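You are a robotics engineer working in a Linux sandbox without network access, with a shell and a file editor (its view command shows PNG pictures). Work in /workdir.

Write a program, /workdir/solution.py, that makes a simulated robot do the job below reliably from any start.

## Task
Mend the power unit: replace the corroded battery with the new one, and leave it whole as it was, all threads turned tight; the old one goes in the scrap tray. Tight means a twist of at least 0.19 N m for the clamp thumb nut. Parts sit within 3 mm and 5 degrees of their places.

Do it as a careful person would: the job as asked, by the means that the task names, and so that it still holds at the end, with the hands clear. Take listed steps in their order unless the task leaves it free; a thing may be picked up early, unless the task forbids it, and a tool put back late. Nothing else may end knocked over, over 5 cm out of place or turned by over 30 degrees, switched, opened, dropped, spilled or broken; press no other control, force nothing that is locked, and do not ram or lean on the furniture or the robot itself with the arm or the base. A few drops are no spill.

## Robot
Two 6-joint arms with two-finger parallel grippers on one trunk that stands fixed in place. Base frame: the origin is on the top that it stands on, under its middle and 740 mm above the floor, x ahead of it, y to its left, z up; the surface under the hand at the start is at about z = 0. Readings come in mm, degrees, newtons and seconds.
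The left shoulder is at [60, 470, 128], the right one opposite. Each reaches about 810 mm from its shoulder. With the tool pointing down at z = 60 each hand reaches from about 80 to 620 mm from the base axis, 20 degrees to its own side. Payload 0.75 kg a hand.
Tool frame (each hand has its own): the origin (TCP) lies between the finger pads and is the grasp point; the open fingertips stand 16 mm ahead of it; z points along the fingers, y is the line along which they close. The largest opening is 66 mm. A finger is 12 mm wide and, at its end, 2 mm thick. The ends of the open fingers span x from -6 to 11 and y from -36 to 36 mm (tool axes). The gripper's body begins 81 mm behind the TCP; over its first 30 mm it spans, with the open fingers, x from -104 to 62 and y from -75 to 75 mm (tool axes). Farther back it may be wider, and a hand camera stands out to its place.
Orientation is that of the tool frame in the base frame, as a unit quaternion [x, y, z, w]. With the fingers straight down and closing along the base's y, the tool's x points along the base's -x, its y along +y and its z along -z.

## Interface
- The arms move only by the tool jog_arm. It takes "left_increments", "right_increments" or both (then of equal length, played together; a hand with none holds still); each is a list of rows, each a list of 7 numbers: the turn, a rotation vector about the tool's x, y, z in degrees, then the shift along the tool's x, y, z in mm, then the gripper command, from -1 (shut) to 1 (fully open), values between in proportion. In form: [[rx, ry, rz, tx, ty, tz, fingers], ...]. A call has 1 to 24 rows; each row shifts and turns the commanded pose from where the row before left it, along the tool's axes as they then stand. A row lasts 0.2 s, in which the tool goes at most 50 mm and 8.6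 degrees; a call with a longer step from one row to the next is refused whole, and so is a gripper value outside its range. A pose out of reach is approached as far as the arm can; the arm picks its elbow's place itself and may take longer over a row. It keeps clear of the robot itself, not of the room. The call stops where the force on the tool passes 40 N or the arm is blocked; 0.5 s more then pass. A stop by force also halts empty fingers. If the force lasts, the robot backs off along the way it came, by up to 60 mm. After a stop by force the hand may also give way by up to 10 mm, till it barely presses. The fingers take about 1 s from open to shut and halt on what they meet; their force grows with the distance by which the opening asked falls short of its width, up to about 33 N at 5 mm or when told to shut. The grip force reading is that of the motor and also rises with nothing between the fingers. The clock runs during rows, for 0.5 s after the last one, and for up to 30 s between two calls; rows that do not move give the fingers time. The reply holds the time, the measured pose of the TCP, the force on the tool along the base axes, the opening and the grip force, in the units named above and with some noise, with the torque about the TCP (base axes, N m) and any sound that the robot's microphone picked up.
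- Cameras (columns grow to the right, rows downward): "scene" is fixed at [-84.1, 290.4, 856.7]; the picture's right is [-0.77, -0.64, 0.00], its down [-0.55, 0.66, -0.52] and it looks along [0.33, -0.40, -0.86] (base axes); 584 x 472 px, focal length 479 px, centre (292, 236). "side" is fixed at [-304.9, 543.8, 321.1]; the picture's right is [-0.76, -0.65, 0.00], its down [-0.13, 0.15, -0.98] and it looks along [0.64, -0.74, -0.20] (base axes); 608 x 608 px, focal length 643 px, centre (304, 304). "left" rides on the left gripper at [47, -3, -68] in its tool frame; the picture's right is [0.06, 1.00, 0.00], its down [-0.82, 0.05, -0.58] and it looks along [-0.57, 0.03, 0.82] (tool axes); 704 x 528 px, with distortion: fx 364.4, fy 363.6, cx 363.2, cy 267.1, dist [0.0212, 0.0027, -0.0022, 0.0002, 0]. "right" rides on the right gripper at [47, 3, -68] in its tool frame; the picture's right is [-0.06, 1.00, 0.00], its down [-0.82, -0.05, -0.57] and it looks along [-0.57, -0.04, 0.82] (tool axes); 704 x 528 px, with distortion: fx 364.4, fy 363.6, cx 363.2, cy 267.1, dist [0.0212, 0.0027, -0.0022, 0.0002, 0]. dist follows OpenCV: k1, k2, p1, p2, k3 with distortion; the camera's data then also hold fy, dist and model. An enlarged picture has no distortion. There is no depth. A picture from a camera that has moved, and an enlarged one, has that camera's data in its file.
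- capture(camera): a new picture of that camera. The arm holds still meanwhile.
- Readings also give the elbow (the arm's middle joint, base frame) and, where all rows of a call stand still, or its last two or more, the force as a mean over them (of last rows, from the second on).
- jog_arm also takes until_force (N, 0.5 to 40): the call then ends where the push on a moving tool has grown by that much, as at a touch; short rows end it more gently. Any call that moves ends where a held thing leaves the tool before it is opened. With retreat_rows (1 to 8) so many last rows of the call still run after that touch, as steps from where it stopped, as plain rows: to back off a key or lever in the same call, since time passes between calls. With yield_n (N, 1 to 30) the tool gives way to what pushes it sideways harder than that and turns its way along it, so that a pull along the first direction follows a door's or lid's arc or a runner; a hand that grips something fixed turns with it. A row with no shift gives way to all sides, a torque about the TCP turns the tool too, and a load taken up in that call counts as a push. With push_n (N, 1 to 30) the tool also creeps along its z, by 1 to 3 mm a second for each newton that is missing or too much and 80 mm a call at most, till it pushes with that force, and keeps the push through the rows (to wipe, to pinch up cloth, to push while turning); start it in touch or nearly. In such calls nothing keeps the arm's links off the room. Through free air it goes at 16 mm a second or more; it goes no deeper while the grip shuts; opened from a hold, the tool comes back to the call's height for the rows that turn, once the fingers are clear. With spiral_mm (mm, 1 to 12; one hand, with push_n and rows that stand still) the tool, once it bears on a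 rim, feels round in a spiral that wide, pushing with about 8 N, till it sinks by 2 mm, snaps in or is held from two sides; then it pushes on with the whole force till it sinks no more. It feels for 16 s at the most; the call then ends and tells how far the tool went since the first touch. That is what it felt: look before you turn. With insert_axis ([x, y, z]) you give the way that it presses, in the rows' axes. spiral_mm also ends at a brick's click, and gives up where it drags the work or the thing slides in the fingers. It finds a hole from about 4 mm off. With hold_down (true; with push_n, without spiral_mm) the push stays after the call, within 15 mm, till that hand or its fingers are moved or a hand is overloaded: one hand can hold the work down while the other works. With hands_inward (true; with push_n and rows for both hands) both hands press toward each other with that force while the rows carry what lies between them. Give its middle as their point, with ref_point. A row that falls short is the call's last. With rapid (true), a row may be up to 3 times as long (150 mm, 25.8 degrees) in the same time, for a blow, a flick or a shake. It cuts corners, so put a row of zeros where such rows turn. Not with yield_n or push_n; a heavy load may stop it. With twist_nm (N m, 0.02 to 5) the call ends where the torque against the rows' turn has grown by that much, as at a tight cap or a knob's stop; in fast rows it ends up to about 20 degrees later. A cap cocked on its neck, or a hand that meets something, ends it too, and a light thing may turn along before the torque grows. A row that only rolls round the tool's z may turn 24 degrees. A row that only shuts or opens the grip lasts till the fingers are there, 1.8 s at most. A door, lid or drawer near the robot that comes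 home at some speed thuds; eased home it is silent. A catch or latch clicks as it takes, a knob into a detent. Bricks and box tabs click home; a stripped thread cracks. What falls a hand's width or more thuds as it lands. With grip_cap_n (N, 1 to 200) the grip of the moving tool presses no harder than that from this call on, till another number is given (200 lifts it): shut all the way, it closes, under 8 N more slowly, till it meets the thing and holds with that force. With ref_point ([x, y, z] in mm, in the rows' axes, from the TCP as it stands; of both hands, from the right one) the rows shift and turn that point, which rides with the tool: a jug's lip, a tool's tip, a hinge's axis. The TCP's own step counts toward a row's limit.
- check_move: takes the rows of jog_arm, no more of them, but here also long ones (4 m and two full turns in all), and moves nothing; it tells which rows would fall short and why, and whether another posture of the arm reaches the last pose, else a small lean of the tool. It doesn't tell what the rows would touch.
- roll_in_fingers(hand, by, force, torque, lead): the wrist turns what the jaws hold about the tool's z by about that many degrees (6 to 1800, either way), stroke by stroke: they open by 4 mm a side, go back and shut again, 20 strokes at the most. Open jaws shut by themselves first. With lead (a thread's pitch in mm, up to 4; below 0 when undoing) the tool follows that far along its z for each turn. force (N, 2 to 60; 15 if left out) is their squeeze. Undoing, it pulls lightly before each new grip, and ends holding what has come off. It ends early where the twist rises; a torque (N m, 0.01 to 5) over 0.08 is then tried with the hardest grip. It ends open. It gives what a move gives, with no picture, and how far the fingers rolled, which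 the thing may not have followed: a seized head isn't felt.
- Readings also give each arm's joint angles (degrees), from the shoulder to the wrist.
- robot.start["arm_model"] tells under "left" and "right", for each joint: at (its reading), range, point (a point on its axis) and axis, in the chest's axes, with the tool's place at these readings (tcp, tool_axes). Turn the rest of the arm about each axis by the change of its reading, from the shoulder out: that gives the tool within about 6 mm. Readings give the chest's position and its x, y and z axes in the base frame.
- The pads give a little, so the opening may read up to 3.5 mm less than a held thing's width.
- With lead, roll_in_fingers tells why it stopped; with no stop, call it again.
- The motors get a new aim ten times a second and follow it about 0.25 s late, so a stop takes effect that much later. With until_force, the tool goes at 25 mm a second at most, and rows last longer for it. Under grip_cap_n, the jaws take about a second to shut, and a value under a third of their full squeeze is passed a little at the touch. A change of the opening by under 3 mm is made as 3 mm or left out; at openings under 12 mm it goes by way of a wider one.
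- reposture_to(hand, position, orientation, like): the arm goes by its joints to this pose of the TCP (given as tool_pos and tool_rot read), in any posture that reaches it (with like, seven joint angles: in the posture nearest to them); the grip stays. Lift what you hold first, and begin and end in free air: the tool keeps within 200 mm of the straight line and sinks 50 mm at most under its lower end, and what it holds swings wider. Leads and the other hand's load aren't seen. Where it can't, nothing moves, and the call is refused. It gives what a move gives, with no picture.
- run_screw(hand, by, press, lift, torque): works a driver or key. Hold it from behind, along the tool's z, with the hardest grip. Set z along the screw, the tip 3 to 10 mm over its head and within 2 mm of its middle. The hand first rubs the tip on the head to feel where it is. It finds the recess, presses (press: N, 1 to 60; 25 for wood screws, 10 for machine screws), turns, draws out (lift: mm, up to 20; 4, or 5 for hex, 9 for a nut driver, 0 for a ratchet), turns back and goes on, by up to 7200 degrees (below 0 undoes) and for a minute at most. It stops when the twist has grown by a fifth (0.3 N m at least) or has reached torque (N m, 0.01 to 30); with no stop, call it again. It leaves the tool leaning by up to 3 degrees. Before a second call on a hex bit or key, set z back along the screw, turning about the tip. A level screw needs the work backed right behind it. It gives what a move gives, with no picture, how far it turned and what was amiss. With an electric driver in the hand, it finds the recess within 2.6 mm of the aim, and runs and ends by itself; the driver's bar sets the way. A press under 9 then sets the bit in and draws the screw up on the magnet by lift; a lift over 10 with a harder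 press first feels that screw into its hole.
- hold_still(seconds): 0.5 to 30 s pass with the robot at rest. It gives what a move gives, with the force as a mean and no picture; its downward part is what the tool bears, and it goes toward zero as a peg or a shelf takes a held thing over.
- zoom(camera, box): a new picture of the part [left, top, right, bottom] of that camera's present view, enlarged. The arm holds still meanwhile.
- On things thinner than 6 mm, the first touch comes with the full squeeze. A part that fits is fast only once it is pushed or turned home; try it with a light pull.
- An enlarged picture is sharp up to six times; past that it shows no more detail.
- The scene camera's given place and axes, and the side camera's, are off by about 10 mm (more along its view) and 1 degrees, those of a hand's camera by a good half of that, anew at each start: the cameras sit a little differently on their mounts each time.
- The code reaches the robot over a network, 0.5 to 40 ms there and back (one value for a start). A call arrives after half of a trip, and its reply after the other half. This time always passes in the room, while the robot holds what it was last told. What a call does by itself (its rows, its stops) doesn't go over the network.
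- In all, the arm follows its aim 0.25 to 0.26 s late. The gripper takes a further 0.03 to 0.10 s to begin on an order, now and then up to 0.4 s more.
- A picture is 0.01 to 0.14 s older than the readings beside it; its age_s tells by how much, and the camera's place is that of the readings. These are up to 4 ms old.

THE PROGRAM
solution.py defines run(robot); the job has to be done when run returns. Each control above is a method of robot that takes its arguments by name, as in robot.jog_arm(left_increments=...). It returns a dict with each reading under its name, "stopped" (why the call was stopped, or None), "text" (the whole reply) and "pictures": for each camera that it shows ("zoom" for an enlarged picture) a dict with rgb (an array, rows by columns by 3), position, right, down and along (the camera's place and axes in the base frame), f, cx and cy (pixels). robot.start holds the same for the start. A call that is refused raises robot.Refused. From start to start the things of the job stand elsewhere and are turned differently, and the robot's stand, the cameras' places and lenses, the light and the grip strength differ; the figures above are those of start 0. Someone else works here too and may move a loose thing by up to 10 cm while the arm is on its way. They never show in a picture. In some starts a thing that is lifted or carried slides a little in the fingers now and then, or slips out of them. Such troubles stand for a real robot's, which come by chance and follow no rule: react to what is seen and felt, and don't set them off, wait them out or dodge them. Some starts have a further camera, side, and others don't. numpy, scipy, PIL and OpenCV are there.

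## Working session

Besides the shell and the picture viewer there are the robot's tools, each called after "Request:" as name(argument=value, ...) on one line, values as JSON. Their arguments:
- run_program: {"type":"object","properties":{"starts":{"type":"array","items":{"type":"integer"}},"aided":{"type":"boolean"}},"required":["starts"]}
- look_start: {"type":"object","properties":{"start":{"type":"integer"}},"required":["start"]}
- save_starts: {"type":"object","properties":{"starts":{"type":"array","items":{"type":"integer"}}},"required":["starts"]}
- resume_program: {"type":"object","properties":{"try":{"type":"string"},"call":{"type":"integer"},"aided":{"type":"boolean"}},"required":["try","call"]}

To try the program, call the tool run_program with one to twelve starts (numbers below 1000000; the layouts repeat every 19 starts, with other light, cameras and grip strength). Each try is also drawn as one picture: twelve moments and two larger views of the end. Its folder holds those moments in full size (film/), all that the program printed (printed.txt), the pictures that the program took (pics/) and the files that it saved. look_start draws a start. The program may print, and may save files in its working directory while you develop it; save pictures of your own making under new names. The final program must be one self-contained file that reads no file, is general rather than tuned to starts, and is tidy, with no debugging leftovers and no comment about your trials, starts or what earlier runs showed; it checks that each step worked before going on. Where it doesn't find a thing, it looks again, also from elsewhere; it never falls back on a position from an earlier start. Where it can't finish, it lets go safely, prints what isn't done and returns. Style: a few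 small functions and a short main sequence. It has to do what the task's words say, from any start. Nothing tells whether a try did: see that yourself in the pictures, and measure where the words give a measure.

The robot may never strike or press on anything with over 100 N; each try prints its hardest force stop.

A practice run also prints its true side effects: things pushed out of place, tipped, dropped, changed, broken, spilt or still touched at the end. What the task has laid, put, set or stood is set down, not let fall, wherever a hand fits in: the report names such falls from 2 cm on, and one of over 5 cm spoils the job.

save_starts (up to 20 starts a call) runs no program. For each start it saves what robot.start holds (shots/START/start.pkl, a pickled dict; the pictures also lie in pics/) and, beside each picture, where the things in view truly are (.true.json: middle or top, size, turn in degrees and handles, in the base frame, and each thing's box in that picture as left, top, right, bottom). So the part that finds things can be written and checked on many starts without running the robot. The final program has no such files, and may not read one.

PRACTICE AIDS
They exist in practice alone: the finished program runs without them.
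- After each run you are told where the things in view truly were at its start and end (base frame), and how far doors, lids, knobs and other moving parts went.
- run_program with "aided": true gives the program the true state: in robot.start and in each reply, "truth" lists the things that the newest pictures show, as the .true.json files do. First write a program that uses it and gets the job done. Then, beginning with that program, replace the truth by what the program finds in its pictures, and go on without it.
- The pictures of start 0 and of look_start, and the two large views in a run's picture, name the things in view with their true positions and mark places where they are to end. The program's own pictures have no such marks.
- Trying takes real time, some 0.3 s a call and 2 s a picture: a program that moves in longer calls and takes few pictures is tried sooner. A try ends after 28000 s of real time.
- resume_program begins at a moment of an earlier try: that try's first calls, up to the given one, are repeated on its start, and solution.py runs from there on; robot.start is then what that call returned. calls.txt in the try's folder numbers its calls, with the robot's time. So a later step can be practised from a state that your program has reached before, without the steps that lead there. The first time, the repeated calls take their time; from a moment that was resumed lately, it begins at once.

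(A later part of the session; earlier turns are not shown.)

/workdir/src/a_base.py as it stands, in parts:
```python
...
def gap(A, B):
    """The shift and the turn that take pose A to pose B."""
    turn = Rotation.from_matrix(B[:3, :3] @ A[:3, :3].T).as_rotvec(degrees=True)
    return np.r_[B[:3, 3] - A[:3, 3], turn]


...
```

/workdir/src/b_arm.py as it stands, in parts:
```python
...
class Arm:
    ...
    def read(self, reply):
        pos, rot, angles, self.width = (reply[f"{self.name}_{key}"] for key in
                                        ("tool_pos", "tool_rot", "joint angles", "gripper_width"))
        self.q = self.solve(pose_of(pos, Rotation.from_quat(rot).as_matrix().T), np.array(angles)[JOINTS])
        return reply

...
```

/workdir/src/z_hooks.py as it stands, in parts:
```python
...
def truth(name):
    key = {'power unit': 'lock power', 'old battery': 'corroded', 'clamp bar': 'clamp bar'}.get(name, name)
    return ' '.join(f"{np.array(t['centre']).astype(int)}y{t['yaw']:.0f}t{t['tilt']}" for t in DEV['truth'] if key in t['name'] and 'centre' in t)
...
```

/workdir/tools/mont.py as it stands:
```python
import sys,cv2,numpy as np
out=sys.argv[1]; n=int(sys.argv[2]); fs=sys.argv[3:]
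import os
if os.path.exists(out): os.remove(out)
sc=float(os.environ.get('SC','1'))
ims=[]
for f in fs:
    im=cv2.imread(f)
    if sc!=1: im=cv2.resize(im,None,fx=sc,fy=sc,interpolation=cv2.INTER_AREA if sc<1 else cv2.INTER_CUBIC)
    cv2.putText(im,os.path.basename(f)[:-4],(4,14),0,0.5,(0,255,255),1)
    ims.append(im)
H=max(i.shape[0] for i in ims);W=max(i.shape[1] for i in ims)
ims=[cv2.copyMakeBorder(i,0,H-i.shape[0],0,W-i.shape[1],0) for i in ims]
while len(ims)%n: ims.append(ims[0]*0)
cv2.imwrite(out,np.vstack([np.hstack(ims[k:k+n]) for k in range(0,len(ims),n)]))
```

```bash
cd /workdir; cat src/a_base.py
```

```text
"""Replace the battery of the power unit. Lengths are in mm, angles in degrees.

Each hand camera matches solid models of the things to the edges in its picture. A few such
views of the unit calibrate the arms; a fresh view precedes every grasp and every fitting.
"""
import itertools

import cv2
import numpy as np
from numpy.linalg import inv, norm
from scipy.optimize import least_squares
from scipy.spatial import ConvexHull
from scipy.spatial.transform import Rotation


class Trouble(Exception):
    """A step did not work out."""


# ---------------------------------------------------------------- geometry

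def pose(shift=(0, 0, 0), turn=(0, 0, 0)):
    T = np.eye(4)
    T[:3, :3] = cv2.Rodrigues(np.radians(np.array(turn, float)))[0]
    T[:3, 3] = shift
    return T


def pose_of(origin, axes):
    return pose(origin, Rotation.from_matrix(np.transpose(axes)).as_rotvec(degrees=True))


def down(point, yaw):
    """The tool at a point, fingers down."""
    return pose(point, (0, 0, yaw)) @ pose(turn=(0, 180, 0))


def raised(T, height):
    return pose((0, 0, height)) @ T


def gap(A, B):
    """The shift and the turn that take pose A to pose B."""
    turn = Rotation.from_matrix(B[:3, :3] @ A[:3, :3].T).as_rotvec(degrees=True)
    return np.r_[B[:3, 3] - A[:3, 3], turn]


def apply(T, points):
    return np.asarray(points, float) @ T[:3, :3].T + T[:3, 3]


def grid(*axes):
    return np.stack(np.meshgrid(*axes, indexing="ij"), -1).reshape(-1, len(axes)).astype(float)


class Solid:
    """A coloured convex body. One that is not 'matched' only hides others."""

    def __init__(self, corners, colour, matched=True):
        self.corners, self.colour, self.matched = np.array(corners, float), colour, matched
        hull = ConvexHull(self.corners)
        faces = hull.equations
        self.planes = faces[np.unique(faces.round(5), axis=0, return_index=True)[1]]
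        edges = np.array([(i, j, *np.delete(hull.simplices[i], k))
                          for i, near in enumerate(hull.neighbors) for k, j in enumerate(near)
                          if j > i and faces[i, :3] @ faces[j, :3] < 0.99999])
        self.edge_faces, self.edges = faces[edges[:, :2]], self.corners[edges[:, 2:]]

    def heights(self, points):
        return points @ self.planes[:, :3].T + self.planes[:, 3]

    def hit(self, eye, rays):
        slope = rays @ self.planes[:, :3].T
        reach = -self.heights(eye) / np.where(abs(slope) < 1e-9, 1e-9, slope)
        enter = np.where(slope <= -1e-9, reach, 0).max(1)
        leave = np.where(slope > -1e-9, reach, np.inf).min(1)
        return np.where(enter < leave, enter, np.inf)


def box(x, y, z, colour, bevel=0, matched=True):
    corners = grid(x, y, z)
    if bevel:
        inward = np.sign(corners.mean(0) - corners) * bevel
        corners = np.vstack([corners + inward * axes for axes in 1 - np.eye(3)])
    return Solid(corners, colour, matched)


def drum(y, radius, z, colour):
    angles = np.arange(12) * np.pi / 6
    corners = [(radius * np.cos(a), y + radius * np.sin(a), h) for a in angles for h in z]
    return Solid(corners, colour, matched=False)


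def walls(x, y, z, thick, colour):
    return [box((x[0], x[0] + thick), y, z, colour), box((x[1] - thick, x[1]), y, z, colour),
            box(x, (y[0], y[0] + thick), z, colour), box(x, (y[1] - thick, y[1]), z, colour)]


def cast(bodies, eye, rays):
    """How far each ray goes till it meets one of the bodies, and the colour there."""
    depth, colour = np.full(len(rays), np.inf), np.tile(np.array(TABLE, float), (len(rays), 1))
    for solids, T in bodies:
        own_eye, own_rays = apply(inv(T), eye), rays @ T[:3, :3]
        for solid in solids:
            reach = solid.hit(own_eye, own_rays)
            colour[reach < depth] = solid.colour
            depth = np.minimum(reach, depth)
    return depth, colour


# ---------------------------------------------------------------- the things

TABLE, CREAM, BLACK, DARK = (120, 122, 120), (205, 195, 170), (40, 38, 36), (58, 56, 54)
GREY, STEEL, RED, BLUE = (112, 104, 90), (150, 150, 150), (160, 35, 30), (30, 80, 160)
YELLOW, GREEN, BOARD, LIME = (220, 165, 30), (38, 100, 55), (18, 72, 42), (60, 140, 70)
STUDS = (-68, 68)

UNIT = [box((-47, 103), (-100, 160), (0, 6.3), CREAM),
        *walls((-47, 103), (-100, 160), (0, 22.7), 2.8, CREAM)[1:],
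        *walls((-26.15, 26.15), (-53.15, 53.15), (6.3, 18.1), 3.8, BLACK),
        box((63.9, 98.3), (-84.7, 75.1), (6.3, 9.7), BOARD),
        box((91, 98.5), (-67, 62), (9.7, 20), LIME, matched=False),
        box((-26, -7.6), (112.2, 148), (6.3, 20), LIME),
        box((27.2, 88.5), (104.7, 149.9), (6.3, 39.4), DARK),
        box((43, 72.9), (100.3, 154), (6.3, 45.2), YELLOW, bevel=4.8),
        box((30.3, 47.7), (27.1, 44.7), (6.3, 58.4), BLACK),
        box((30.3, 47.7), (-44.7, -27.1), (6.3, 58.4), RED),
        *[box((35, 43), (y - 4, y + 4), (58.4, 64.8), YELLOW, matched=False) for y in (-36, 36)],
        *[drum(y, 3, (6.3, 77), STEEL) for y in STUDS]]
TRAY = [box((-60, 60), (-85, 85), (0, 4), RED), *walls((-60, 60), (-85, 85), (0, 30), 3, RED)]
CONNECTOR = [box((-18.6, 18.6), (-45.8, 45.8), (0, 10), YELLOW),
             box((-7, 7), (-20, 20), (10, 26), YELLOW),
             box((-1, 4), (-36, -30), (10, 10.1), RED, matched=False),
             box((3, 6), (31, 39), (10, 10.1), BLACK, matched=False)]
BAR = [box((-8.85, 8.85), (-81.85, 81.85), (0, 10), BLUE)]
NUT = [drum(0, 12, (0, 12), STEEL)]


def battery(colour):
    return [box((-21.35, 21.35), (-48.35, 48.35), (0, 52), colour),
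            box((10, 21), (-45, -27), (52, 52.2), RED), box((10, 21), (27, 45), (52, 52.2), BLACK),
            *[box((12, 19), (y - 3.5, y + 3.5), (52, 55), STEEL, matched=False) for y in (-36, 36)]]


def gripper(opening):
    """The fingers, their carriers and the camera, in the tool frame."""
    solids = [box((30, 70), (-25, 25), (-100, -58), BLACK, matched=False)]
    for side in (1, -1):
        def section(x, y, z):
            return grid(x, side * (opening / 2 + np.array(y)), [z])
        tip, knuckle = section((-2, 8), (0, 1.6), 16), section((-14.6, 18), (3, 16.8), -24)
        root = [*section((-15, 20), (2, 30), -24), *section((-25, 36), (3, 45), -55)]
        solids += [Solid([*tip, *knuckle], BLACK), Solid(root, BLACK, matched=False)]
    return solids


class Thing:
    """Its frame stands on the middle of its foot, with y along its length."""

    def __init__(self, name, solids, grip=0, width=0, seat=(0, 0, 0), entry=0):
        self.name, self.solids = name, solids
        self.grip = grip            # height of the TCP when it is held
        self.width = width          # across the fingers
        self.seat = pose(seat)      # its place in the unit
        self.entry = entry          # height over the seat at which it first meets the unit
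        self.carrier, self.place = None, None

    @property
    def pose(self):
        return self.carrier.pose @ self.place if self.carrier else self.place

    def put(self, T, carrier=None):
        """Note where it is, and whether the unit or an arm carries it."""
        self.carrier, self.place = carrier, inv(carrier.pose) @ T if carrier else T


# ---------------------------------------------------------------- seeing

def camera_pose(data):
    return pose_of(data["position"], [data["right"], data["down"], data["along"]])


class Picture:
    """A camera's picture; 'fingers' are the bodies that always stand in its way."""

    def __init__(self, data, place=None, fingers=()):
        self.image = cv2.GaussianBlur(data["rgb"].astype(np.float32), (0, 0), 0.7)
        self.place, self.fingers = camera_pose(data) if place is None else place, list(fingers)
        self.focal = np.array([data["f"], data.get("fy", data["f"])])
        self.centre = np.array([data["cx"], data["cy"]]) - 0.5
        self.dist = np.array(data.get("dist", np.zeros(5)), float)

    def pixels(self, T, points):
        seen = apply(inv(self.place) @ T, points)
        xy = seen[..., :2] / np.maximum(seen[..., 2:], 1e-3)
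        r2 = np.minimum((xy * xy).sum(-1, keepdims=True), 4)
        k1, k2, p1, p2, _ = self.dist
        scale = 1 + k1 * r2 + k2 * r2 * r2 + 2 * (xy @ (p2, p1))[..., None]
        return (xy * scale + r2 * (p2, p1)) * self.focal + self.centre

    def trace(self, bodies, pixels):
        flat = ((pixels - self.centre) / self.focal).reshape(-1, 1, 2)
        xy = cv2.undistortPoints(flat, np.eye(3), self.dist)[:, 0]
        rays = np.c_[xy, np.ones(len(xy))] @ self.place[:3, :3].T
        return cast([*bodies, *self.fingers], self.place[:3, 3], rays)

    def shows(self, pixels):
        return ((pixels > 4) & (pixels < np.array(self.image.shape[1::-1]) - 5)).all(-1)

    def clear(self):
        """An image that is 1 where no finger is in the way and 0 elsewhere."""
        rows, columns = self.image.shape[:2]
        pixels = grid(np.arange(2, rows, 4), np.arange(2, columns, 4))[:, ::-1]
        free = np.isinf(self.trace([], pixels)[0]).reshape(len(range(2, rows, 4)), -1)
        return cv2.resize(cv2.erode(free.astype(np.float32), None), (columns, rows))


def sample(image, pixels):
    return cv2.remap(image, pixels.astype(np.float32), None, cv2.INTER_LINEAR)


def shades(rgb):
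    """Hue and, with less weight, brightness; other light only adds a constant to them."""
    mix = np.array([[1, -1, 0], [0.5, 0.5, -1], [0.15, 0.15, 0.15]], np.float32)
    return np.log(np.float32(rgb) + 12) @ mix.T


def marks(bodies, eye, count, margin=14):
    """Points that the eye sees on a thing and on the table around it, with their colours."""
    corners = np.vstack([apply(T, solid.corners) for solids, T in bodies for solid in solids])
    shadow = (eye + (corners - eye) * eye[2] / np.maximum(eye[2] - corners[:, 2:], 50))[:, :2]
    low, size = shadow.min(0) - margin, np.ptp(shadow, axis=0) + 2 * margin
    counts = np.ceil(size * np.sqrt(count / size.prod()))
    rays = grid(*[a + s * (np.arange(n) + 0.5) / n for a, s, n in zip(low, size, counts)], [0]) - eye
    depth, colour = cast(bodies, eye, rays)
    return eye + np.minimum(depth, 1)[:, None] * rays, colour


def spot(picture, bodies, middle, span):
    """A thing's rough pose on the table, within a span around a point, and how well it fits."""
    image, clear = shades(picture.image), picture.clear()
    neutral = (clear > 0.95) & (norm(image[..., :2], axis=-1) < 0.4)
    image = cv2.GaussianBlur(np.dstack([image - np.median(image[neutral], axis=0), clear]), (0, 0), 1.5)
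    best, around = pose((*middle, 0)), np.arange(0, 360, 15)
    for turns, reach, step, count in ((around[::2], span, 14, 70), (around, (42, 42), 7, 200),
                                      (grid(range(-12, 13, 3), (0, 180)).sum(1), (9, 9), 3, 900)):
        shifts, results = grid(*[np.arange(-r, r + 1, step) for r in reach], [0]), []
        for T in (best @ pose(turn=(0, 0, yaw)) for yaw in turns):
            points, colours = marks(bodies, apply(inv(T), picture.place[:3, 3]), count)
            found = sample(image, picture.pixels(pose(), apply(T, points) + shifts[:, None]))
            shown = found[..., 3:] > 0.95
            a, b = shown * found[..., :3], shown * (shades(colours) - shades(TABLE))
            energy = np.maximum((a * a + b * b).sum((1, 2)), 1.2 * (b * b).sum((1, 2)).max() + 1e-3)
            score = 2 * (a * b).sum((1, 2)) / energy * np.minimum(1, shown.mean((1, 2)) / 0.6)
            results.append((score.max(), pose(shifts[score.argmax()]) @ T))
        score, best = max(results, key=lambda result: result[0])
    return best, score


def outline(picture, bodies, T, others, spacing):
    """Points on the visible outlines: in the model, in the picture, the normals, the colour steps."""
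    eye, rows = apply(inv(T), picture.place[:3, 3]), []
    for solid in (solid for solid in bodies[0][0] if solid.matched):
        facing = solid.edge_faces @ (*eye, 1) > 0
        for a, b in solid.edges[facing[:, 0] != facing[:, 1]]:
            count = round(norm(b - a) * picture.focal[0] / norm((a + b) / 2 - eye) / spacing) or 1
            rows += [(a + (b - a) * (k + 0.5) / count, b - a, solid.corners.mean(0), solid.colour)
                     for k in range(count)]
    points, along, inside, colour = np.transpose(rows, (1, 0, 2))
    pixels = picture.pixels(T, points)
    normal = (picture.pixels(T, points + 0.001 * along) - pixels)[:, ::-1] * (1, -1)
    inward = picture.pixels(T, points + 0.01 * (inside - points)) - pixels
    normal *= (-np.sign((inward * normal).sum(1)) / (norm(normal, axis=1) + 1e-12))[:, None]
    depth = apply(inv(picture.place) @ T, points)[:, 2]
    scene = [(solids, T @ place) for solids, place in bodies] + others
    (behind, beside), (before, own) = (picture.trace(scene, pixels + s * normal) for s in (1.5, -1.5))
    step = colour - beside
    keep = (picture.shows(pixels) & (own == colour).all(1) & (behind > depth - 3)
            & (abs(before - depth) < 25) & (norm(step, axis=1) > 25))
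    if keep.sum() < 25:
        raise Trouble("too little of the thing is in view")
    return points[keep], pixels[keep], normal[keep], step[keep]


def nudged(T, change, pivot):
    return T @ pose((0, 0, pivot)) @ pose(change[:3], change[3:]) @ pose((0, 0, -pivot))


def pixel_rates(picture, T, points, pivot):
    """How the points move in the picture with each of the six ways to change the pose."""
    now = picture.pixels(T, points)
    return np.array([picture.pixels(nudged(T, e / 100, pivot), points) - now for e in np.eye(6)]) * 100


def search_edges(picture, bodies, T, others, doubt, pivot):
    """Try many poses about T, from coarse to fine, for the one whose outline lies on edges."""
    points, pixels, normal, step = outline(picture, bodies, T, others, 7)
    rates = pixel_rates(picture, T, points, pivot) * doubt[:, None, None]
    ways, effect, _ = np.linalg.svd((rates * normal).sum(-1) / np.sqrt(len(points)), False)
    size = norm(step, axis=1, keepdims=True)
    step = (step / size / (size + 30)).astype(np.float32)
    rng = np.random.default_rng(0)
    tries, blur = rng.normal(0, 1.3, (3000, 6)), max(effect[0] / 3, 2)
    while True:
        image, at = cv2.GaussianBlur(picture.image, (0, 0), 0.6 * blur), np.tensordot(tries, rates, 1)
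        inner, outer = (np.clip(pixels + at + s * normal, 0, np.array(image.shape[1::-1]) - 1)
                        for s in (-blur, blur))
        rise = np.einsum("tpc,pc->tp", sample(image, inner) - sample(image, outer), step)
        tries = tries[np.argsort(0.003 * (tries ** 2).sum(1) - np.tanh(2 * rise).mean(1))[:40]]
        if blur <= 1.5:
            return nudged(T, tries[0] * doubt, pivot)
        spread = rng.normal(size=(1500, 6)) * np.minimum(0.5 * blur / (effect + 1e-6), 0.5)
        tries, blur = np.vstack([tries, rng.choice(tries, 1500) + spread @ ways.T]), 0.72 * blur


def nearest_edges(picture, pixels, normal, step, reach):
    """How far along each normal the expected colour step lies, and whether there is one."""
    offsets = np.arange(-reach - 2, reach + 3)
    profile = sample(picture.image, pixels[:, None] + offsets[:, None] * normal[:, None])
    rise = np.einsum("poc,pc->po", profile[:, :-2] - profile[:, 2:], step / norm(step, axis=1)[:, None])
    before, here, after, offsets = rise[:, :-2], rise[:, 1:-1], rise[:, 2:], offsets[2:-2]
    merit = (here >= before) * (here >= after) * (here > 5) * np.sqrt(abs(here))
    best = np.arange(len(pixels)), (merit * np.exp(-0.5 * (offsets / reach) ** 2)).argmax(1)
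    fraction = 0.5 * (before - after) / np.minimum(before - 2 * here + after, -1e-6)
    return offsets[best[1]] + np.clip(fraction[best], -0.5, 0.5), merit[best] > 0


def fit_edges(picture, bodies, guess, others, doubt, pivot):
    """The pose that lays the outline on the picture's edges, and the share of it that fits."""
    doubt = np.array(doubt, float)
    T = search_edges(picture, bodies, guess, others, doubt, pivot)
    for reach in (5, 4, 3, 2):
        points, pixels, normal, step = outline(picture, bodies, T, others, 5)
        miss, found = nearest_edges(picture, pixels, normal, step, reach)
        rates = (pixel_rates(picture, T, points, pivot) * normal).sum(-1)
        moved = gap(pose(), pose((0, 0, -pivot)) @ inv(guess) @ T @ pose((0, 0, pivot)))
        change = np.zeros(6)
        for scale in reach / np.array([2, 3, 4, 5, 5]):
            weight = 0.1 * found / (scale + (miss - change @ rates) ** 2 / scale) ** 2
            change = np.linalg.solve(rates * weight @ rates.T + np.diag(doubt ** -2),
                                     rates @ (weight * miss) - moved / doubt ** 2)
        T = nudged(T, change, pivot)
    return T, np.mean(found & (abs(miss - change @ rates) < 1))


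def fit_rings(picture, guess, span, scale=4):
    """A nut's pose from the circles of its hole and its rim, and how clearly they show."""
    def plane(half):
        steps = np.arange(-half * scale, half * scale + 1) / scale
        return grid(steps, steps, [12]).reshape(len(steps), len(steps), 3)

    points, ring = plane(span + 13), plane(13) @ (1, 1j, 0)
    pixels = picture.pixels(guess, points)
    image = cv2.GaussianBlur(np.log(sample(picture.image, pixels).mean(-1) + 20), (0, 0), 1)
    slope = (np.gradient(image, axis=0) + 1j * np.gradient(image, axis=1)) * scale
    slope *= sample(picture.clear(), pixels) > 0.95
    lines = slope ** 2 / (abs(slope) ** 2 + 0.05 ** 2)
    score = 1
    for field, order, radius, width in ((lines, 2, 3.3, 0.4), (lines, 2, 11, 0.7)):
        band = np.exp(-0.5 * ((abs(ring) - radius) / width) ** 2)
        kernel = band / band.sum() * np.exp(1j * order * np.angle(ring))
        match = sum(cv2.matchTemplate(part(field).astype(np.float32), part(kernel).astype(np.float32),
                                      cv2.TM_CCORR) for part in (np.real, np.imag))
        score = score * np.sqrt(np.maximum(match, 0))
    best = np.array(np.unravel_index(score.argmax(), score.shape)) / scale - span
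    return guess @ pose((*best, 0)), score.max()
```

```bash
cd /workdir; cat src/b_arm.py
```

```text
# ---------------------------------------------------------------- the arms

JOINTS = [0, 1, 3, 4, 5, 6]                             # the model's third joint is fixed
PLAY = np.array([0.09, 0.85, 0.23, 0.1, 0.17, 0.08])    # friction leaves each joint this far behind
SAG = np.array([0, -0.6, 0, 0, 0, 0])                   # the aim that makes up for the arm's weight
WRIST, STRETCH, REACH = 200, 590, 568                   # wrist to TCP; shoulder to wrist; to work
OVER_ALL = 95                                           # clears everything on the unit


class Arm:
    """Poses are true ones: the joint readings 'q' with the calibrated 'offset' added."""

    def __init__(self, robot, name):
        self.robot, self.name = robot, name
        model, chest = robot.start["arm_model"][name], np.array(robot.start["chest position"])
        self.points, self.axes, self.zero, self.limits = (
            np.array(model[key])[JOINTS] for key in ("point", "axis", "at", "range"))
        self.points += chest
        self.shoulder, self.home = self.points[1], pose_of(chest + model["tcp"], model["tool_axes"])
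        self.offset, self.opening, self.held, self.views = np.zeros(6), 66, None, []
        self.read(robot.start)
        self.aim = self.q
        self.given_mount = inv(self.pose) @ camera_pose(robot.start["pictures"][name])
        self.mount = self.rough_mount = self.given_mount

    def chain(self, q):
        """The tool's pose at these joint angles, and its rates of change with them."""
        T, axes, points = pose(), [], []
        for point, axis, angle in zip(self.points, self.axes, q - self.zero):
            axes.append(T[:3, :3] @ axis)
            points.append(apply(T, point))
            turn = pose(turn=axis * angle)
            turn[:3, 3] = point - apply(turn, point)
            T = T @ turn
        T = T @ self.home
        return T, np.hstack([np.radians(np.cross(axes, T[:3, 3] - points)), axes]).T

    def solve(self, goal, q):
        for _ in range(40):
            T, rates = self.chain(q)
            step = np.linalg.lstsq(rates, gap(T, goal), rcond=None)[0]
            q = q + step / max(1, abs(step).max() / 15)
            if abs(step).max() < 0.01:
                break
        return (q + 180) % 360 - 180

    def joints_for(self, goal):
        """The readings at a pose; the tool leans outward if it can't get there otherwise."""
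        outward = goal[:3, 3] - self.shoulder
        lean, T = pose(turn=np.cross(outward, (0, 0, 1)) / norm(outward[:2])), goal.copy()
        for _ in range(60):
            if norm(outward - WRIST * T[:3, 2]) > STRETCH:
                T[:3, :3] = lean[:3, :3] @ T[:3, :3]
        q = self.solve(T, self.q + self.offset) - self.offset
        return np.clip(q, self.limits[:, 0] + 2, self.limits[:, 1] - 2)

    def distance(self, T):
        return norm(T[:2, 3] - self.shoulder[:2])

    @property
    def pose(self):
        return self.chain(self.q + self.offset)[0]

    def read(self, reply):
        pos, rot, angles, self.width = (reply[f"{self.name}_{key}"] for key in
                                        ("tool_pos", "tool_rot", "joint angles", "gripper_width"))
        self.q = self.solve(pose_of(pos, Rotation.from_quat(rot).as_matrix().T), np.array(angles)[JOINTS])
        return reply

    def picture(self):
        data = self.robot.capture(camera=self.name)["pictures"][self.name]
        self.q = self.solve(camera_pose(data) @ inv(self.given_mount), self.q)
        return Picture(data, self.pose @ self.mount, [(gripper(self.width)[1:], self.pose)])

    def jog(self, aims, **options):
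        """Lead the joints' aim through these angles."""
        at, rows = self.chain(self.aim + SAG)[0], []
        for goal in (self.chain(aim + SAG)[0] for aim in aims):
            step = gap(pose(), inv(at) @ goal)
            for left in range(int(max(norm(step[:3]) / 45, norm(step[3:]) / 8)) + 1, 0, -1):
                step = gap(pose(), inv(at) @ goal) / left
                shift, turn = step[:3].round(1), step[3:].round(2)
                rows.append([*turn.tolist(), *shift.tolist(), float(self.opening / 33 - 1)])
                at = at @ pose(shift, turn)
        self.aim, heard = aims[-1], ""
        for first in range(0, len(rows), 24):
            reply = self.read(self.robot.jog_arm(**{self.name + "_increments": rows[first:first + 24]},
                                                 **options))
            heard += reply["text"]
            if reply["stopped"]:
                self.forget_push()
                raise Trouble(reply["stopped"])
        return heard

    def forget_push(self):
        self.aim = self.q + np.clip(self.aim - self.q, -PLAY, PLAY)

    def move(self, goal, step=30, touching=False):
        """Go in a straight line, each joint aimed ahead by as much as friction holds it back."""
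        start, way = self.pose[:3, 3], self.joints_for(goal) - self.q
        ahead = np.where(abs(way) > 0.04, np.sign(way) * PLAY, np.clip(self.aim - self.q, -PLAY, PLAY))
        count, aims = int(max(norm(goal[:3, 3] - start) / step, abs(way).max() / 7)) + 1, []
        for part in np.arange(1, count + 1) / count:
            T = self.chain(self.q + self.offset + part * way)[0]
            T[:3, 3] = start + part * (goal[:3, 3] - start)
            aims.append(self.joints_for(T) + ahead)
        heard = self.jog(aims)
        if not touching:
            self.forget_push()
        return heard

    def settle(self, goal, within=0.5):
        """Move and correct, till the tool is within so many mm sideways and as many degrees."""
        for _ in range(8):
            self.move(goal, step=10)
            miss = gap(self.pose, goal)
            if norm(miss * (1, 1, 0.4, 1, 1, 1.4)) < within:
                break

    def travel(self, goal):
        """Go up, across and down, so that the fingers and what they hold clear the unit."""
        level = OVER_ALL + (self.held.grip if self.held else 16)
        if norm(gap(self.pose, goal)[[0, 1, 5]]) > 15:
            if self.pose[2, 3] < level - 5:
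                self.move(raised(self.pose, level - self.pose[2, 3]), step=20)
            if goal[2, 3] < level:
                self.move(raised(goal, level - goal[2, 3]))
        self.move(goal, step=20 if goal[2, 3] < level else 30)

    def lower(self, goal, press):
        """Sink toward a pose and on past it, till something holds the tool back by 'press' mm."""
        heard = ""
        for depth in range(0, press + 14, 2):
            aim = raised(goal, -depth)
            heard += self.move(aim, step=1.5, touching=True)
            if self.pose[2, 3] - aim[2, 3] > press:
                return heard
        raise Trouble("nothing was felt under the tool")

    def open(self, opening):
        self.opening, self.held = opening, None
        self.move(self.pose, touching=True)
        self.jog([self.aim] * 3)

    def rest(self):
        goal = down((260, self.shoulder[1], 250), 0)
        if norm(gap(self.pose, goal)) > 40:
            self.travel(goal)


def calibrate(arms, unit):
    """Find the joint offsets and camera mounts under which all views agree on the unit's pose."""
    def misfit(x):
        unit.put(pose((*x[:2], 0), (0, 0, x[2])))
        errors = []
        for arm, own in zip(arms, x[3:].reshape(-1, 12)):
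            arm.offset, arm.mount = own[:6], pose(own[6:9], own[9:]) @ arm.rough_mount
            errors += [own / (4, 2, 2, 4, 4, 4, 3, 1, 1, 0.7, 0.7, 0.3)]
            errors += [gap(arm.chain(q + arm.offset)[0] @ arm.mount @ seen, unit.pose)
                       / (0.7, 0.7, 0.7, 0.25, 0.25, 0.25) for q, seen in arm.views]
        return np.concatenate(errors)

    start = np.r_[gap(pose(), unit.pose)[[0, 1, 5]], np.zeros(12 * len(arms))]
    plain = least_squares(misfit, start, max_nfev=15).x
    misfit(least_squares(misfit, plain, loss="soft_l1", max_nfev=15).x)


def mount_camera(arm):
    """Find where the hand's camera sits, from the outline of the fingers in its picture."""
    picture = Picture(arm.robot.capture(camera=arm.name)["pictures"][arm.name], arm.mount)
    doubt, fingers = (6, 4, 7, 0.4, 0.4, 0.4), [(gripper(arm.width)[1:], pose())]
    tool, share = fit_edges(picture, fingers, pose(), [], doubt, 0)
    arm.mount = arm.rough_mount = inv(tool) @ arm.mount
```

```bash
cd /workdir; cat src/c_job.py; cat src/z_hooks.py; cat tools/mk.sh
```

```text
# ---------------------------------------------------------------- the work place

# How far off a thing may be, along and about its own axes.
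SPOTTED, NEARLY, JUST_SEEN = (9, 9, 20, 4, 4, 4), (5, 5, 3, 1.2, 1.2, 3), (2, 2, 1.5, 0.7, 0.7, 1)
IN_FINGERS = (1, 2.5, 2.5, 3, 1, 1)


class Bench:
    """The arms, and what is known of the things before them."""

    def __init__(self, robot):
        self.robot, self.arms = robot, [Arm(robot, "right"), Arm(robot, "left")]
        self.unit, self.tray = Thing("power unit", UNIT, 60), Thing("scrap tray", TRAY, 30)
        self.old = Thing("old battery", battery(GREY), 48, 43, (0, 0, 7), 12)
        self.new = Thing("new battery", battery(GREEN), 48, 43, (0, 0, 7), 12)
        self.bar = Thing("clamp bar", BAR, 19, 18, (0, 0, 59), 18)
        self.nuts = [Thing("thumb nut", NUT, 20, 24, (0, y, 69), 8) for y in STUDS]
        self.connector = Thing("connector", CONNECTOR, 29, 14, (28.6, 0, 59), 7)
        self.things = [self.unit, self.tray, self.old, self.new, self.bar, *self.nuts, self.connector]
        self.suspect = None
        for part in (self.old, self.bar, *self.nuts, self.connector):
            part.carrier, part.place = self.unit, part.seat

    def bodies(self, thing):
        """A thing and the parts on it, in its own frame."""
        return [(thing.solids, pose())] + [(t.solids, t.place) for t in self.things if t.carrier is thing]

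    def besides(self, thing):
        """All else that has been found."""
        return [(t.solids, t.pose) for t in self.things
                if t is not thing and t.carrier is not thing and t.place is not None]

    def use(self, arm):
        for other in self.arms:
            if other is not arm:
                other.rest()
        return arm

    def nearest(self, T):
        return min(self.arms, key=lambda arm: arm.distance(T))

    def look(self, picture, thing, doubt):
        """Bring a thing's pose up to date from a picture."""
        if thing.solids is NUT:
            T, share = fit_rings(picture, thing.pose, round(2 * max(doubt[:2])))
        else:
            T, share = fit_edges(picture, self.bodies(thing), thing.pose, self.besides(thing),
                                 doubt, thing.grip)
        if share < 0.4:
            raise Trouble(f"the {thing.name} is not where it was thought to be")
        thing.put(T, thing.carrier)

    def hunches(self, thing):
        """Places to look for a thing: where it was, where a fixed camera sees it, then everywhere."""
        if thing.place is not None:
            yield from thing.pose[:2, 3] + grid((0, -90, 90), [0])
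        self.use(None)
        for camera in ("scene", "side"):
            if camera in self.robot.start["pictures"]:
                picture = Picture(self.robot.capture(camera=camera)["pictures"][camera])
                yield spot(picture, self.bodies(thing), (280, 0), (240, 560))[0][:2, 3]
        yield from grid((250, 120, 380), (-100, 150, -350, 350))

    def find(self, thing):
        """Search the table for a thing; gives the arm that saw it and that arm's picture."""
        for middle in self.hunches(thing):
            above = down((*middle, 285), 0) @ pose((30, 0, 0))
            arm = self.use(next((a for a in self.arms if a.held), self.nearest(above)))
            above[:2, 3] += (arm.shoulder - above[:3, 3])[:2] * max(0, 1 - 430 / arm.distance(above))
            arm.travel(above)
            picture = arm.picture()
            T, score = spot(picture, self.bodies(thing), middle, (140, 140))
            if score > 0.55:
                thing.put(T)
                try:
                    self.look(picture, thing, NEARLY if arm.views else SPOTTED)
                    return arm, picture
                except Trouble as trouble:
                    print(trouble)
        raise Trouble(f"the {thing.name} can't be found")

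    def survey(self):
        """Find the unit, calibrate both arms on it, then find the tray and the new battery."""
        self.use(None)
        for arm in self.arms:
            mount_camera(arm)
        self.add_view(*self.find(self.unit))
        for arm in sorted(self.arms, key=lambda arm: -len(arm.views)):
            side = np.sign(arm.shoulder[1])
            for height, yaw in ((210, 0), (150, 90), (140, 0), (150, -90), (160, -170)):
                T = self.unit.pose @ down((15, 20, height), side * yaw)
                T[:2, 3] += (arm.shoulder - T[:3, 3])[:2] * max(0, 1 - 510 / arm.distance(T))
                self.use(arm).travel(T)
                self.add_view(arm, arm.picture())
            if len(arm.views) < 3:
                raise Trouble(f"the {arm.name} arm could not be calibrated")
        self.find(self.tray)
        self.find(self.new)

    def add_view(self, arm, picture):
        try:
            if not arm.views:
                self.unit.put(spot(picture, self.bodies(self.unit), self.unit.pose[:2, 3], (70, 70))[0])
            self.look(picture, self.unit, NEARLY if len(arm.views) > 1 else SPOTTED)
        except Trouble as trouble:
            return print(trouble)
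        arm.views.append((arm.q, inv(picture.place) @ self.unit.pose))
        calibrate(self.arms, self.unit)

    def free_place(self, thing, arms):
        """The nearest pose on the table that these arms reach, with room for thing and gripper."""
        taken = np.vstack([apply(T, a + (b - a) * np.linspace(0, 1, int(norm(b - a) / 8) + 2)[:, None])
                           for solids, T in self.besides(thing) for solid in solids for a, b in solid.edges])
        needs = [(thing.solids, pose())] + [(gripper(thing.width + 20), grasp) for grasp in grasps(thing)]
        unit = gap(pose(), self.unit.pose)
        spots = grid(np.arange(70, unit[0] + 40, 10), np.arange(-450, 451, 10), [0])
        for point in spots[np.argsort(norm(spots - thing.pose[:3, 3], axis=1))]:
            if (norm(point) > 145 and all(200 < arm.distance(pose(point)) < REACH - 15 for arm in arms)
                    and norm(taken[:, :2] - point[:2], axis=1).min() > 20):
                for T in (pose(point, (0, 0, unit[5] + yaw)) for yaw in (0, 90, -90)):
                    if (not any(covers(body, point) for body in self.besides(thing)) and
                            all(solid.heights(apply(inv(T @ place), taken)).max(1).min() > 12
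                                for solids, place in needs for solid in solids)):
                        return T
        raise Trouble(f"there is no room for the {thing.name}")


def covers(body, point):
    solids, T = body
    return solids[0].heights(apply(inv(T), point + (0, 0, 2))).max() < 0


def grasps(thing):
    return [down((0, 0, thing.grip), yaw) for yaw in (90, -90)]


# ---------------------------------------------------------------- the steps

def reach_for(bench, arm, thing, destination):
    """Bring the open fingers around a thing, watching it on the way."""
    grasp = min(grasps(thing), key=lambda grasp: max(
        abs(arm.joints_for(T @ grasp)[5]) for T in (thing.pose, destination)))
    watched = thing.carrier or thing
    bench.use(arm).open(min(thing.width + 20, 66))
    length = thing.solids[0].corners[:, 1].max()
    arm.travel(thing.pose @ grasp @ pose((length - 25, 0, -70)))
    bench.suspect = watched
    bench.look(arm.picture(), watched, NEARLY)
    arm.move(raised(thing.pose @ grasp, 42))
    arm.settle(raised(thing.pose @ grasp, 20 + thing.solids[0].corners[:, 2].max() - thing.grip + 8), 1)
    bench.look(arm.picture(), watched, JUST_SEEN)
    bench.suspect = None
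    arm.settle(thing.pose @ grasp, 0.8)


def close_on(bench, arm, thing):
    arm.open(0)
    if abs(arm.width - thing.width) > 4:
        raise Trouble(f"the fingers missed the {thing.name}")
    held = gap(pose(), inv(thing.pose) @ arm.pose @ pose(turn=(0, 180, 0)))
    arm.held = thing
    thing.put(inv(pose((0, *held[1:3]), (0, 0, 90 * np.sign(held[5]))) @ pose(turn=(0, 180, 0))))
    thing.carrier = arm


def lift(bench, arm, thing, height):
    arm.move(raised(arm.pose, height), step=1.5, touching=True)
    arm.move(raised(arm.pose, 10), step=5)
    bench.look(arm.picture(), thing, IN_FINGERS)


def let_go(arm, thing, carrier=None):
    thing.put(thing.pose, carrier)
    arm.open(min(thing.width + 16, 66))
    arm.move(raised(arm.pose, 35), step=8)


def set_down(bench, arm, thing, place):
    arm.travel(raised(place, 14) @ inv(thing.place))
    bench.look(arm.picture(), thing, IN_FINGERS)
    arm.move(raised(place, 6) @ inv(thing.place), step=4)
    arm.lower(place @ inv(thing.place), 3)
    let_go(arm, thing)


def roll(arm, degrees, **options):
    """Turn a nut by so many degrees, or till it stops; gives the reason for a stop."""
    left = abs(degrees)
    while left > 20:
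        lead, play = np.sign(degrees), arm.aim - arm.q
        reply = arm.read(arm.robot.roll_in_fingers(hand=arm.name, by=float(lead * min(left, 540)),
                                                   lead=float(lead), force=25, **options))
        arm.aim, arm.opening = arm.q + play, arm.width
        left -= abs(reply["fingers rolled"])
        if reply["stopped"]:
            return reply["stopped"]


def unscrew(bench, arm, nut):
    roll(arm, -2400)
    nut.place = raised(nut.seat, 6)
    arm.open(40)
    arm.move(raised(arm.pose, 25), step=8)


def take_out(bench, part, place=None):
    arm = bench.arms[0] if place is not None else bench.nearest(part.pose)
    place = bench.free_place(part, [arm]) if place is None else place
    if part.solids is NUT:
        reach_for(bench, arm, part, part.pose)
        unscrew(bench, arm, part)
    reach_for(bench, arm, part, place)
    close_on(bench, arm, part)
    lift(bench, arm, part, 22 if part is bench.connector else part.entry + 4)
    set_down(bench, arm, part, place)


def fetch(bench, part):
    """Have the other arm set a part down within reach of the arm that is to fit it."""
    seat = bench.unit.pose @ part.seat
    arm = min(bench.arms, key=lambda arm: max(arm.distance(part.pose), arm.distance(seat)))
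    if max(arm.distance(part.pose), arm.distance(seat)) > REACH:
        helper, arm = bench.nearest(part.pose), bench.nearest(seat)
        place = bench.free_place(part, bench.arms)
        reach_for(bench, helper, part, place)
        close_on(bench, helper, part)
        lift(bench, helper, part, 5)
        set_down(bench, helper, part, place)
    return arm


def bring_over(bench, part):
    """Pick a part up and hold it just over its seat."""
    arm = fetch(bench, part)
    reach_for(bench, arm, part, bench.unit.pose @ part.seat)
    close_on(bench, arm, part)
    lift(bench, arm, part, 5)

    def over(height):
        return bench.unit.pose @ raised(part.seat, part.entry + height) @ inv(part.place)

    arm.travel(over(25))
    picture = arm.picture()
    bench.look(picture, part, IN_FINGERS)
    bench.look(picture, bench.unit, NEARLY)
    arm.settle(over(5), 0.8)
    bench.look(arm.picture(), bench.unit, JUST_SEEN)
    arm.settle(over(3))
    return arm


def put_in(bench, part):
    arm = bring_over(bench, part)
    seat = bench.unit.pose @ part.seat
    heard = arm.lower(raised(seat, 6 * (part.solids is NUT)) @ inv(part.place), 10 if part is bench.connector else 4)
    print("seated", gap(seat, part.pose))
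    let_go(arm, part, bench.unit)
    if part.solids is NUT:
        part.place = raised(part.seat, 6)
        reach_for(bench, arm, part, part.pose)
        print(roll(arm, 2700, torque=0.3))
        part.place = part.seat
        arm.open(40)
        arm.move(raised(arm.pose, 25), step=8)


def persist(bench, step):
    for attempt in range(3):
        try:
            return step()
        except Trouble as trouble:
            print("trouble:", trouble)
            if not bench.suspect:
                raise
            bench.find(bench.suspect)
            bench.suspect = None
    raise Trouble("gave up")


def steps(bench):
    return [("survey", bench.survey), ("fetch", lambda: fetch(bench, bench.new)),
            ("conn", lambda: take_out(bench, bench.connector)),
            ("nut0", lambda: take_out(bench, bench.nuts[0])), ("nut1", lambda: take_out(bench, bench.nuts[1])),
            ("bar", lambda: take_out(bench, bench.bar)),
            ("old", lambda: take_out(bench, bench.old, raised(bench.tray.pose, 4))),
            ("NEW", lambda: put_in(bench, bench.new)), ("BAR", lambda: put_in(bench, bench.bar)),
            ("NUT1", lambda: put_in(bench, bench.nuts[1])), ("NUT0", lambda: put_in(bench, bench.nuts[0])),
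            ("CONN", lambda: put_in(bench, bench.connector)), ("rest", lambda: bench.use(None))]


# ================================================================ DEV HOOKS
import pickle, os, time, traceback
np.set_printoptions(precision=1, suppress=True, linewidth=200)
DEV = dict(n=0, calls=0, truth=[], t=0, last=None)
class Spy:
    def __init__(s, robot): s.r = robot; s.start = robot.start; s.Refused = robot.Refused
    def __getattr__(s, k):
        f = getattr(s.r, k)
        def call(**kw):
            r = f(**kw); DEV['calls'] += 1; DEV['t'] = r.get('time', DEV['t']); DEV['reply'] = r
            if r.get('truth'): DEV['truth'] = r['truth']
            extra = [l for l in r['text'].split('\n') if l and not l.startswith(('left', 'right', 'chest', 'time', 'picture', 'truth'))] if k != 'capture' else []
            if extra: print('    #%d' % DEV['calls'], k, kw.get('by', ''), [e[:230] for e in extra])
            return r
        return call
def truth(name):
    key = {'power unit': 'lock power', 'old battery': 'corroded', 'clamp bar': 'clamp bar'}.get(name, name)
    return ' '.join(f"{np.array(t['centre']).astype(int)}y{t['yaw']:.0f}t{t['tilt']}" for t in DEV['truth'] if key in t['name'] and 'centre' in t)
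def overlay(picture, bodies, T, others, name):
    im = picture.image[:, :, ::-1].clip(0, 255).astype(np.uint8).copy()
    try:
        if bodies[0][0] is NUT:
            a = np.arange(24) * np.pi / 12; px = np.vstack([picture.pixels(T, np.c_[r * np.cos(a), r * np.sin(a), 12 + 0 * a]) for r in (3.3, 11.3)]); ok = px[:, 0] > 0
        else:
            P, px, N, st = outline(picture, bodies, T, others, 5); m, f = nearest_edges(picture, px, N, st, 2); ok = f & (abs(m) < 1)
        for p, o in zip(px, ok): cv2.circle(im, tuple(np.round(p * 8).astype(int).tolist()), 8, (0, 255, 0) if o else (0, 0, 255), -1, cv2.LINE_AA, 3)
    except Trouble: pass
    cv2.imwrite(name + '.jpg', im, [1, 88])
def wrap(name, after):
    f = globals()[name]
    def g(*a, **k):
        r = f(*a, **k); after(r, *a, **k); return r
    globals()[name] = g
wrap('fit_edges', lambda r, *a: DEV.update(last=r)); wrap('fit_rings', lambda r, *a: DEV.update(last=r))
wrap('spot', lambda r, p, b, m, s: print('   spot', np.array(m), gap(pose(), r[0])[[0, 1, 5]], round(float(r[1]), 2)))
wrap('mount_camera', lambda r, arm: print('   mount', arm.name, round(DEV['last'][1], 2), arm.mount[:3, 3]))
def after_cal(r, arms, unit):
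    if sum(len(a.views) for a in arms) > 10 or VERBOSE > 1:
        for a in arms: print('   cal', a.name, a.offset, gap(a.rough_mount, a.mount), 'res', np.array([norm(gap(a.chain(q + a.offset)[0] @ a.mount @ s, unit.pose)[:3]) for q, s in a.views]))
wrap('calibrate', after_cal)
_look = Bench.look
def look(s, picture, thing, doubt):
    DEV['n'] += 1; before = thing.pose; DEV['last'] = None; bodies, others = s.bodies(thing), s.besides(thing)
    try: return _look(s, picture, thing, doubt)
    finally:
        T, q = DEV['last'] or (before, -1)
        tag = 'L%03d' % DEV['n']; overlay(picture, bodies, T, others, tag)
        pickle.dump(dict(rgb=cv2.imencode('.png', picture.raw)[1], K=(picture.focal, picture.centre, picture.dist), place=picture.place, fingers=picture.fingers[0][1], width=picture.w, name=thing.name, guess=before, T=T, doubt=doubt,
                         things=[(t.name, None if t.place is None else t.pose, t.carrier and t.carrier.name) for t in s.things]), open(tag + '.pkl', 'wb'))
        print(f'  {tag} #{DEV["calls"]} {thing.name[:9]:9s} q{q:.2f} d', gap(pose(), inv(before) @ T), 'at', gap(pose(), T), truth(thing.name))
Bench.look = look
_init = Picture.__init__
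def pinit(s, data, *a): _init(s, data, *a); s.raw = data['rgb']
Picture.__init__ = pinit
_picture = Arm.picture
def picture(s):
    p = _picture(s); p.w = s.width; return p
Arm.picture = picture
_settle = Arm.settle
def settle(s, goal, *a):
    n = DEV['calls']; _settle(s, goal, *a); print('   settle', s.name, DEV['calls'] - n, gap(goal, s.pose))
Arm.settle = settle
_lower = Arm.lower
def lower(s, goal, *a):
    try: return _lower(s, goal, *a)
    finally: print('   lower', gap(goal, s.pose), 'F', DEV['reply'].get(s.name + '_ft_force'))
Arm.lower = lower
wrap('close_on', lambda r, b, arm, t: print('   closed', arm.name, arm.width, gap(pose(), t.place)))
_fp = Bench.free_place
def fp(s, thing, arms):
    t = time.process_time(); T = _fp(s, thing, arms); print('   place', thing.name, gap(s.unit.pose, T)[[0, 1, 5]], round(time.process_time() - t, 1), 's'); return T
Bench.free_place = fp
def save(bench, name):
    ref = lambda c: None if c is None else ('a', bench.arms.index(c)) if c in bench.arms else ('t', bench.things.index(c))
    pickle.dump(dict(arms=[{k: v for k, v in a.__dict__.items() if k not in ('robot', 'held')} for a in bench.arms], held=[ref(a.held) for a in bench.arms],
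                     things=[(t.place, ref(t.carrier), {k: v for k, v in t.__dict__.items() if k in ('turns', 'tight')}) for t in bench.things], calls=DEV['calls']), open(f'st_{name}.pkl', 'wb'))
def restore(robot, f):
    d = pickle.load(open(f, 'rb')); start = robot.start; robot.start = pickle.load(open('/workdir/shots/0/start.pkl', 'rb')); bench = Bench(robot)
    ref = lambda c: None if c is None else (bench.arms if c[0] == 'a' else bench.things)[c[1]]
    for a, v, h in zip(bench.arms, d['arms'], d['held']): a.__dict__.update(v); a.held = ref(h); a.read(start)
    for t, (p, c, e) in zip(bench.things, d['things']): t.place, t.carrier = p, ref(c); t.__dict__.update(e)
    DEV['calls'] = d['calls']; return bench
def run(robot):
    robot = Spy(robot); bench = restore(robot, '/workdir/runs/%s/st_%s.pkl' % RESUME) if RESUME else Bench(robot)
    if 'experiment' in globals(): return experiment(bench)
    todo = steps(bench); names = [n for n, f in todo]
    try:
        for name, step in todo[names.index(RESUME[1]) if RESUME else 0:names.index(LAST) + 1 if LAST else None]:
            print(f'== {name} call {DEV["calls"]} t {DEV["t"]} cpu {time.process_time():.0f}'); save(bench, name); persist(bench, step)
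    except Trouble as e:
        print('TROUBLE', e, 'call', DEV['calls']); print(''.join(traceback.format_tb(e.__traceback__)[1:5])); save(bench, 'trouble')
    print('== end call', DEV['calls']); save(bench, 'end')
#!/bin/bash
# mk.sh 'RESUME' 'LAST' [experiment file]
cd /workdir/src; { cat a_base.py b_arm.py c_job.py; echo; echo "RESUME=${1:-None}; LAST=${2:-None}; VERBOSE=${V:-1}"; cat z_hooks.py; [ -n "$3" ] && cat $3; } > ../solution.py; python3 -m py_compile ../solution.py && echo built
```

```bash
cd /workdir; sed -n '118,145p' runs/017_start0/calls.txt | cut -c1-400; ls runs/017_start0/film runs/017_start0/pics | head -60; SC=0.8 python3 tools/mont.py /tmp/a.png 2 runs/017_start0/L01{1,2,3,4}.jpg
```

```text
118 167.6 s jog_arm
119 168.3 s jog_arm
120 169.0 s jog_arm
121 169.7 s jog_arm
122 170.5 s jog_arm
123 253.3 s roll_in_fingers
124 311.7 s roll_in_fingers
125 359.8 s roll_in_fingers
126 408.8 s roll_in_fingers
127 443.1 s roll_in_fingers
128 444.0 s jog_arm
129 445.1 s jog_arm
130 446.5 s jog_arm
131 447.4 s jog_arm
132 448.5 s jog_arm
133 452.1 s jog_arm
134 452.1 s capture
135 453.4 s jog_arm
136 454.5 s jog_arm
137 455.2 s jog_arm
138 455.2 s capture
139 456.5 s jog_arm
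140 457.9 s jog_arm
141 459.0 s jog_arm
runs/017_start0/film:
00_0s.png
01_20s.png
02_33s.png
03_55s.png
04_74s.png
05_92s.png
06_106s.png
07_126s.png
08_149s.png
09_253s.png
10_360s.png
11_459s.png

runs/017_start0/pics:
049_left.json
049_left.png
054_left.json
054_left.png
057_left.json
057_left.png
062_left.json
062_left.png
066_left.json
066_left.png
078_left.json
078_left.png
084_left.json
084_left.png
101_right.json
101_right.png
110_right.json
110_right.png
118_right.json
118_right.png
123_right.json
123_right.png
136_right.json
136_right.png
142_right.json
142_right.png
164_right.json
164_right.png
168_right.json
168_right.png
```

View /tmp/a.png

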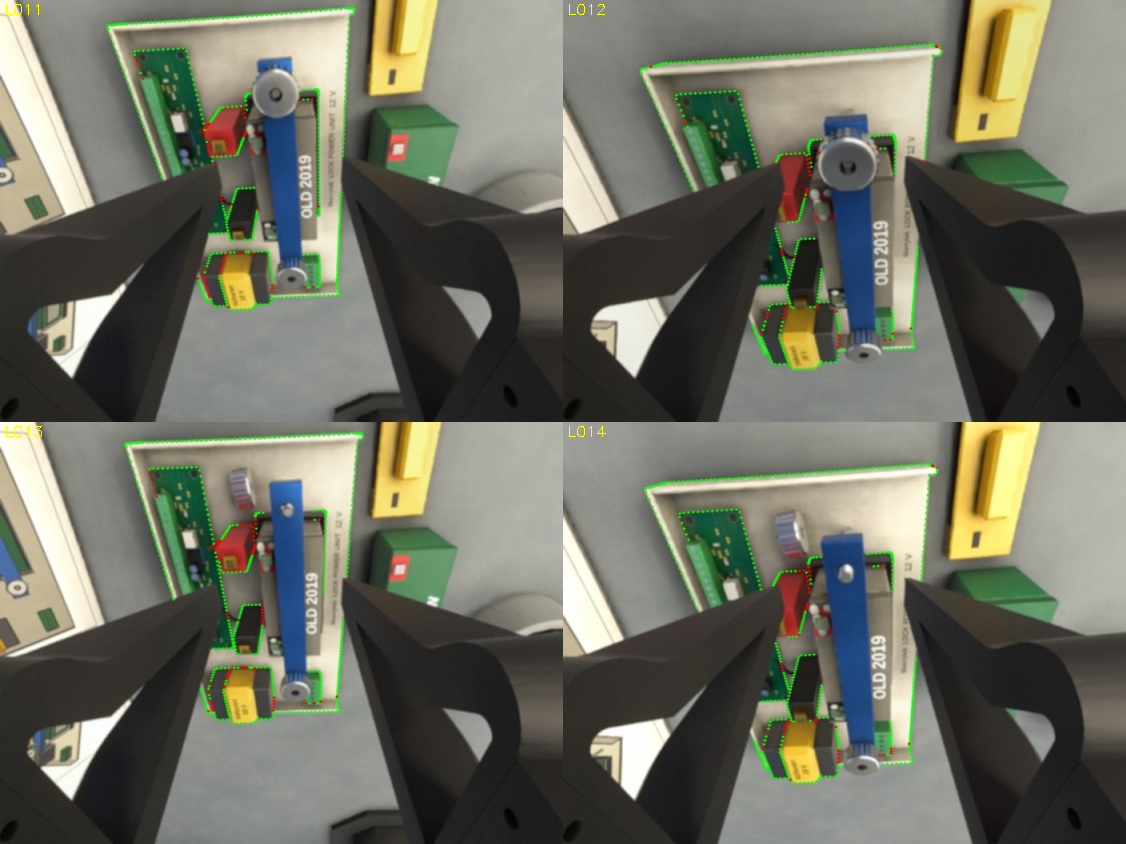

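```bash
cd /workdir; cat > src/x1.py <<'EOF'
def experiment(bench):
    arm = bench.arms[0]; r = bench.robot
    def shot(tag):
        p = r.capture(camera='right')['pictures']['right']; cv2.imwrite(tag + '.png', p['rgb'][:, :, ::-1])
        print('   truth', truth('thumb nut'))
    print(r.start['text']); shot('a0')
    for k, by in enumerate((-540, -339)):
        rep = arm.read(r.roll_in_fingers(hand='right', by=by, lead=-1., force=25)); print(rep['text']); print(gap(bench.unit.pose, arm.pose)); shot('a%d' % (k + 1))
EOF
tools/mk.sh '("017_start0","nut0")' None x1.py
```

```text
built
```

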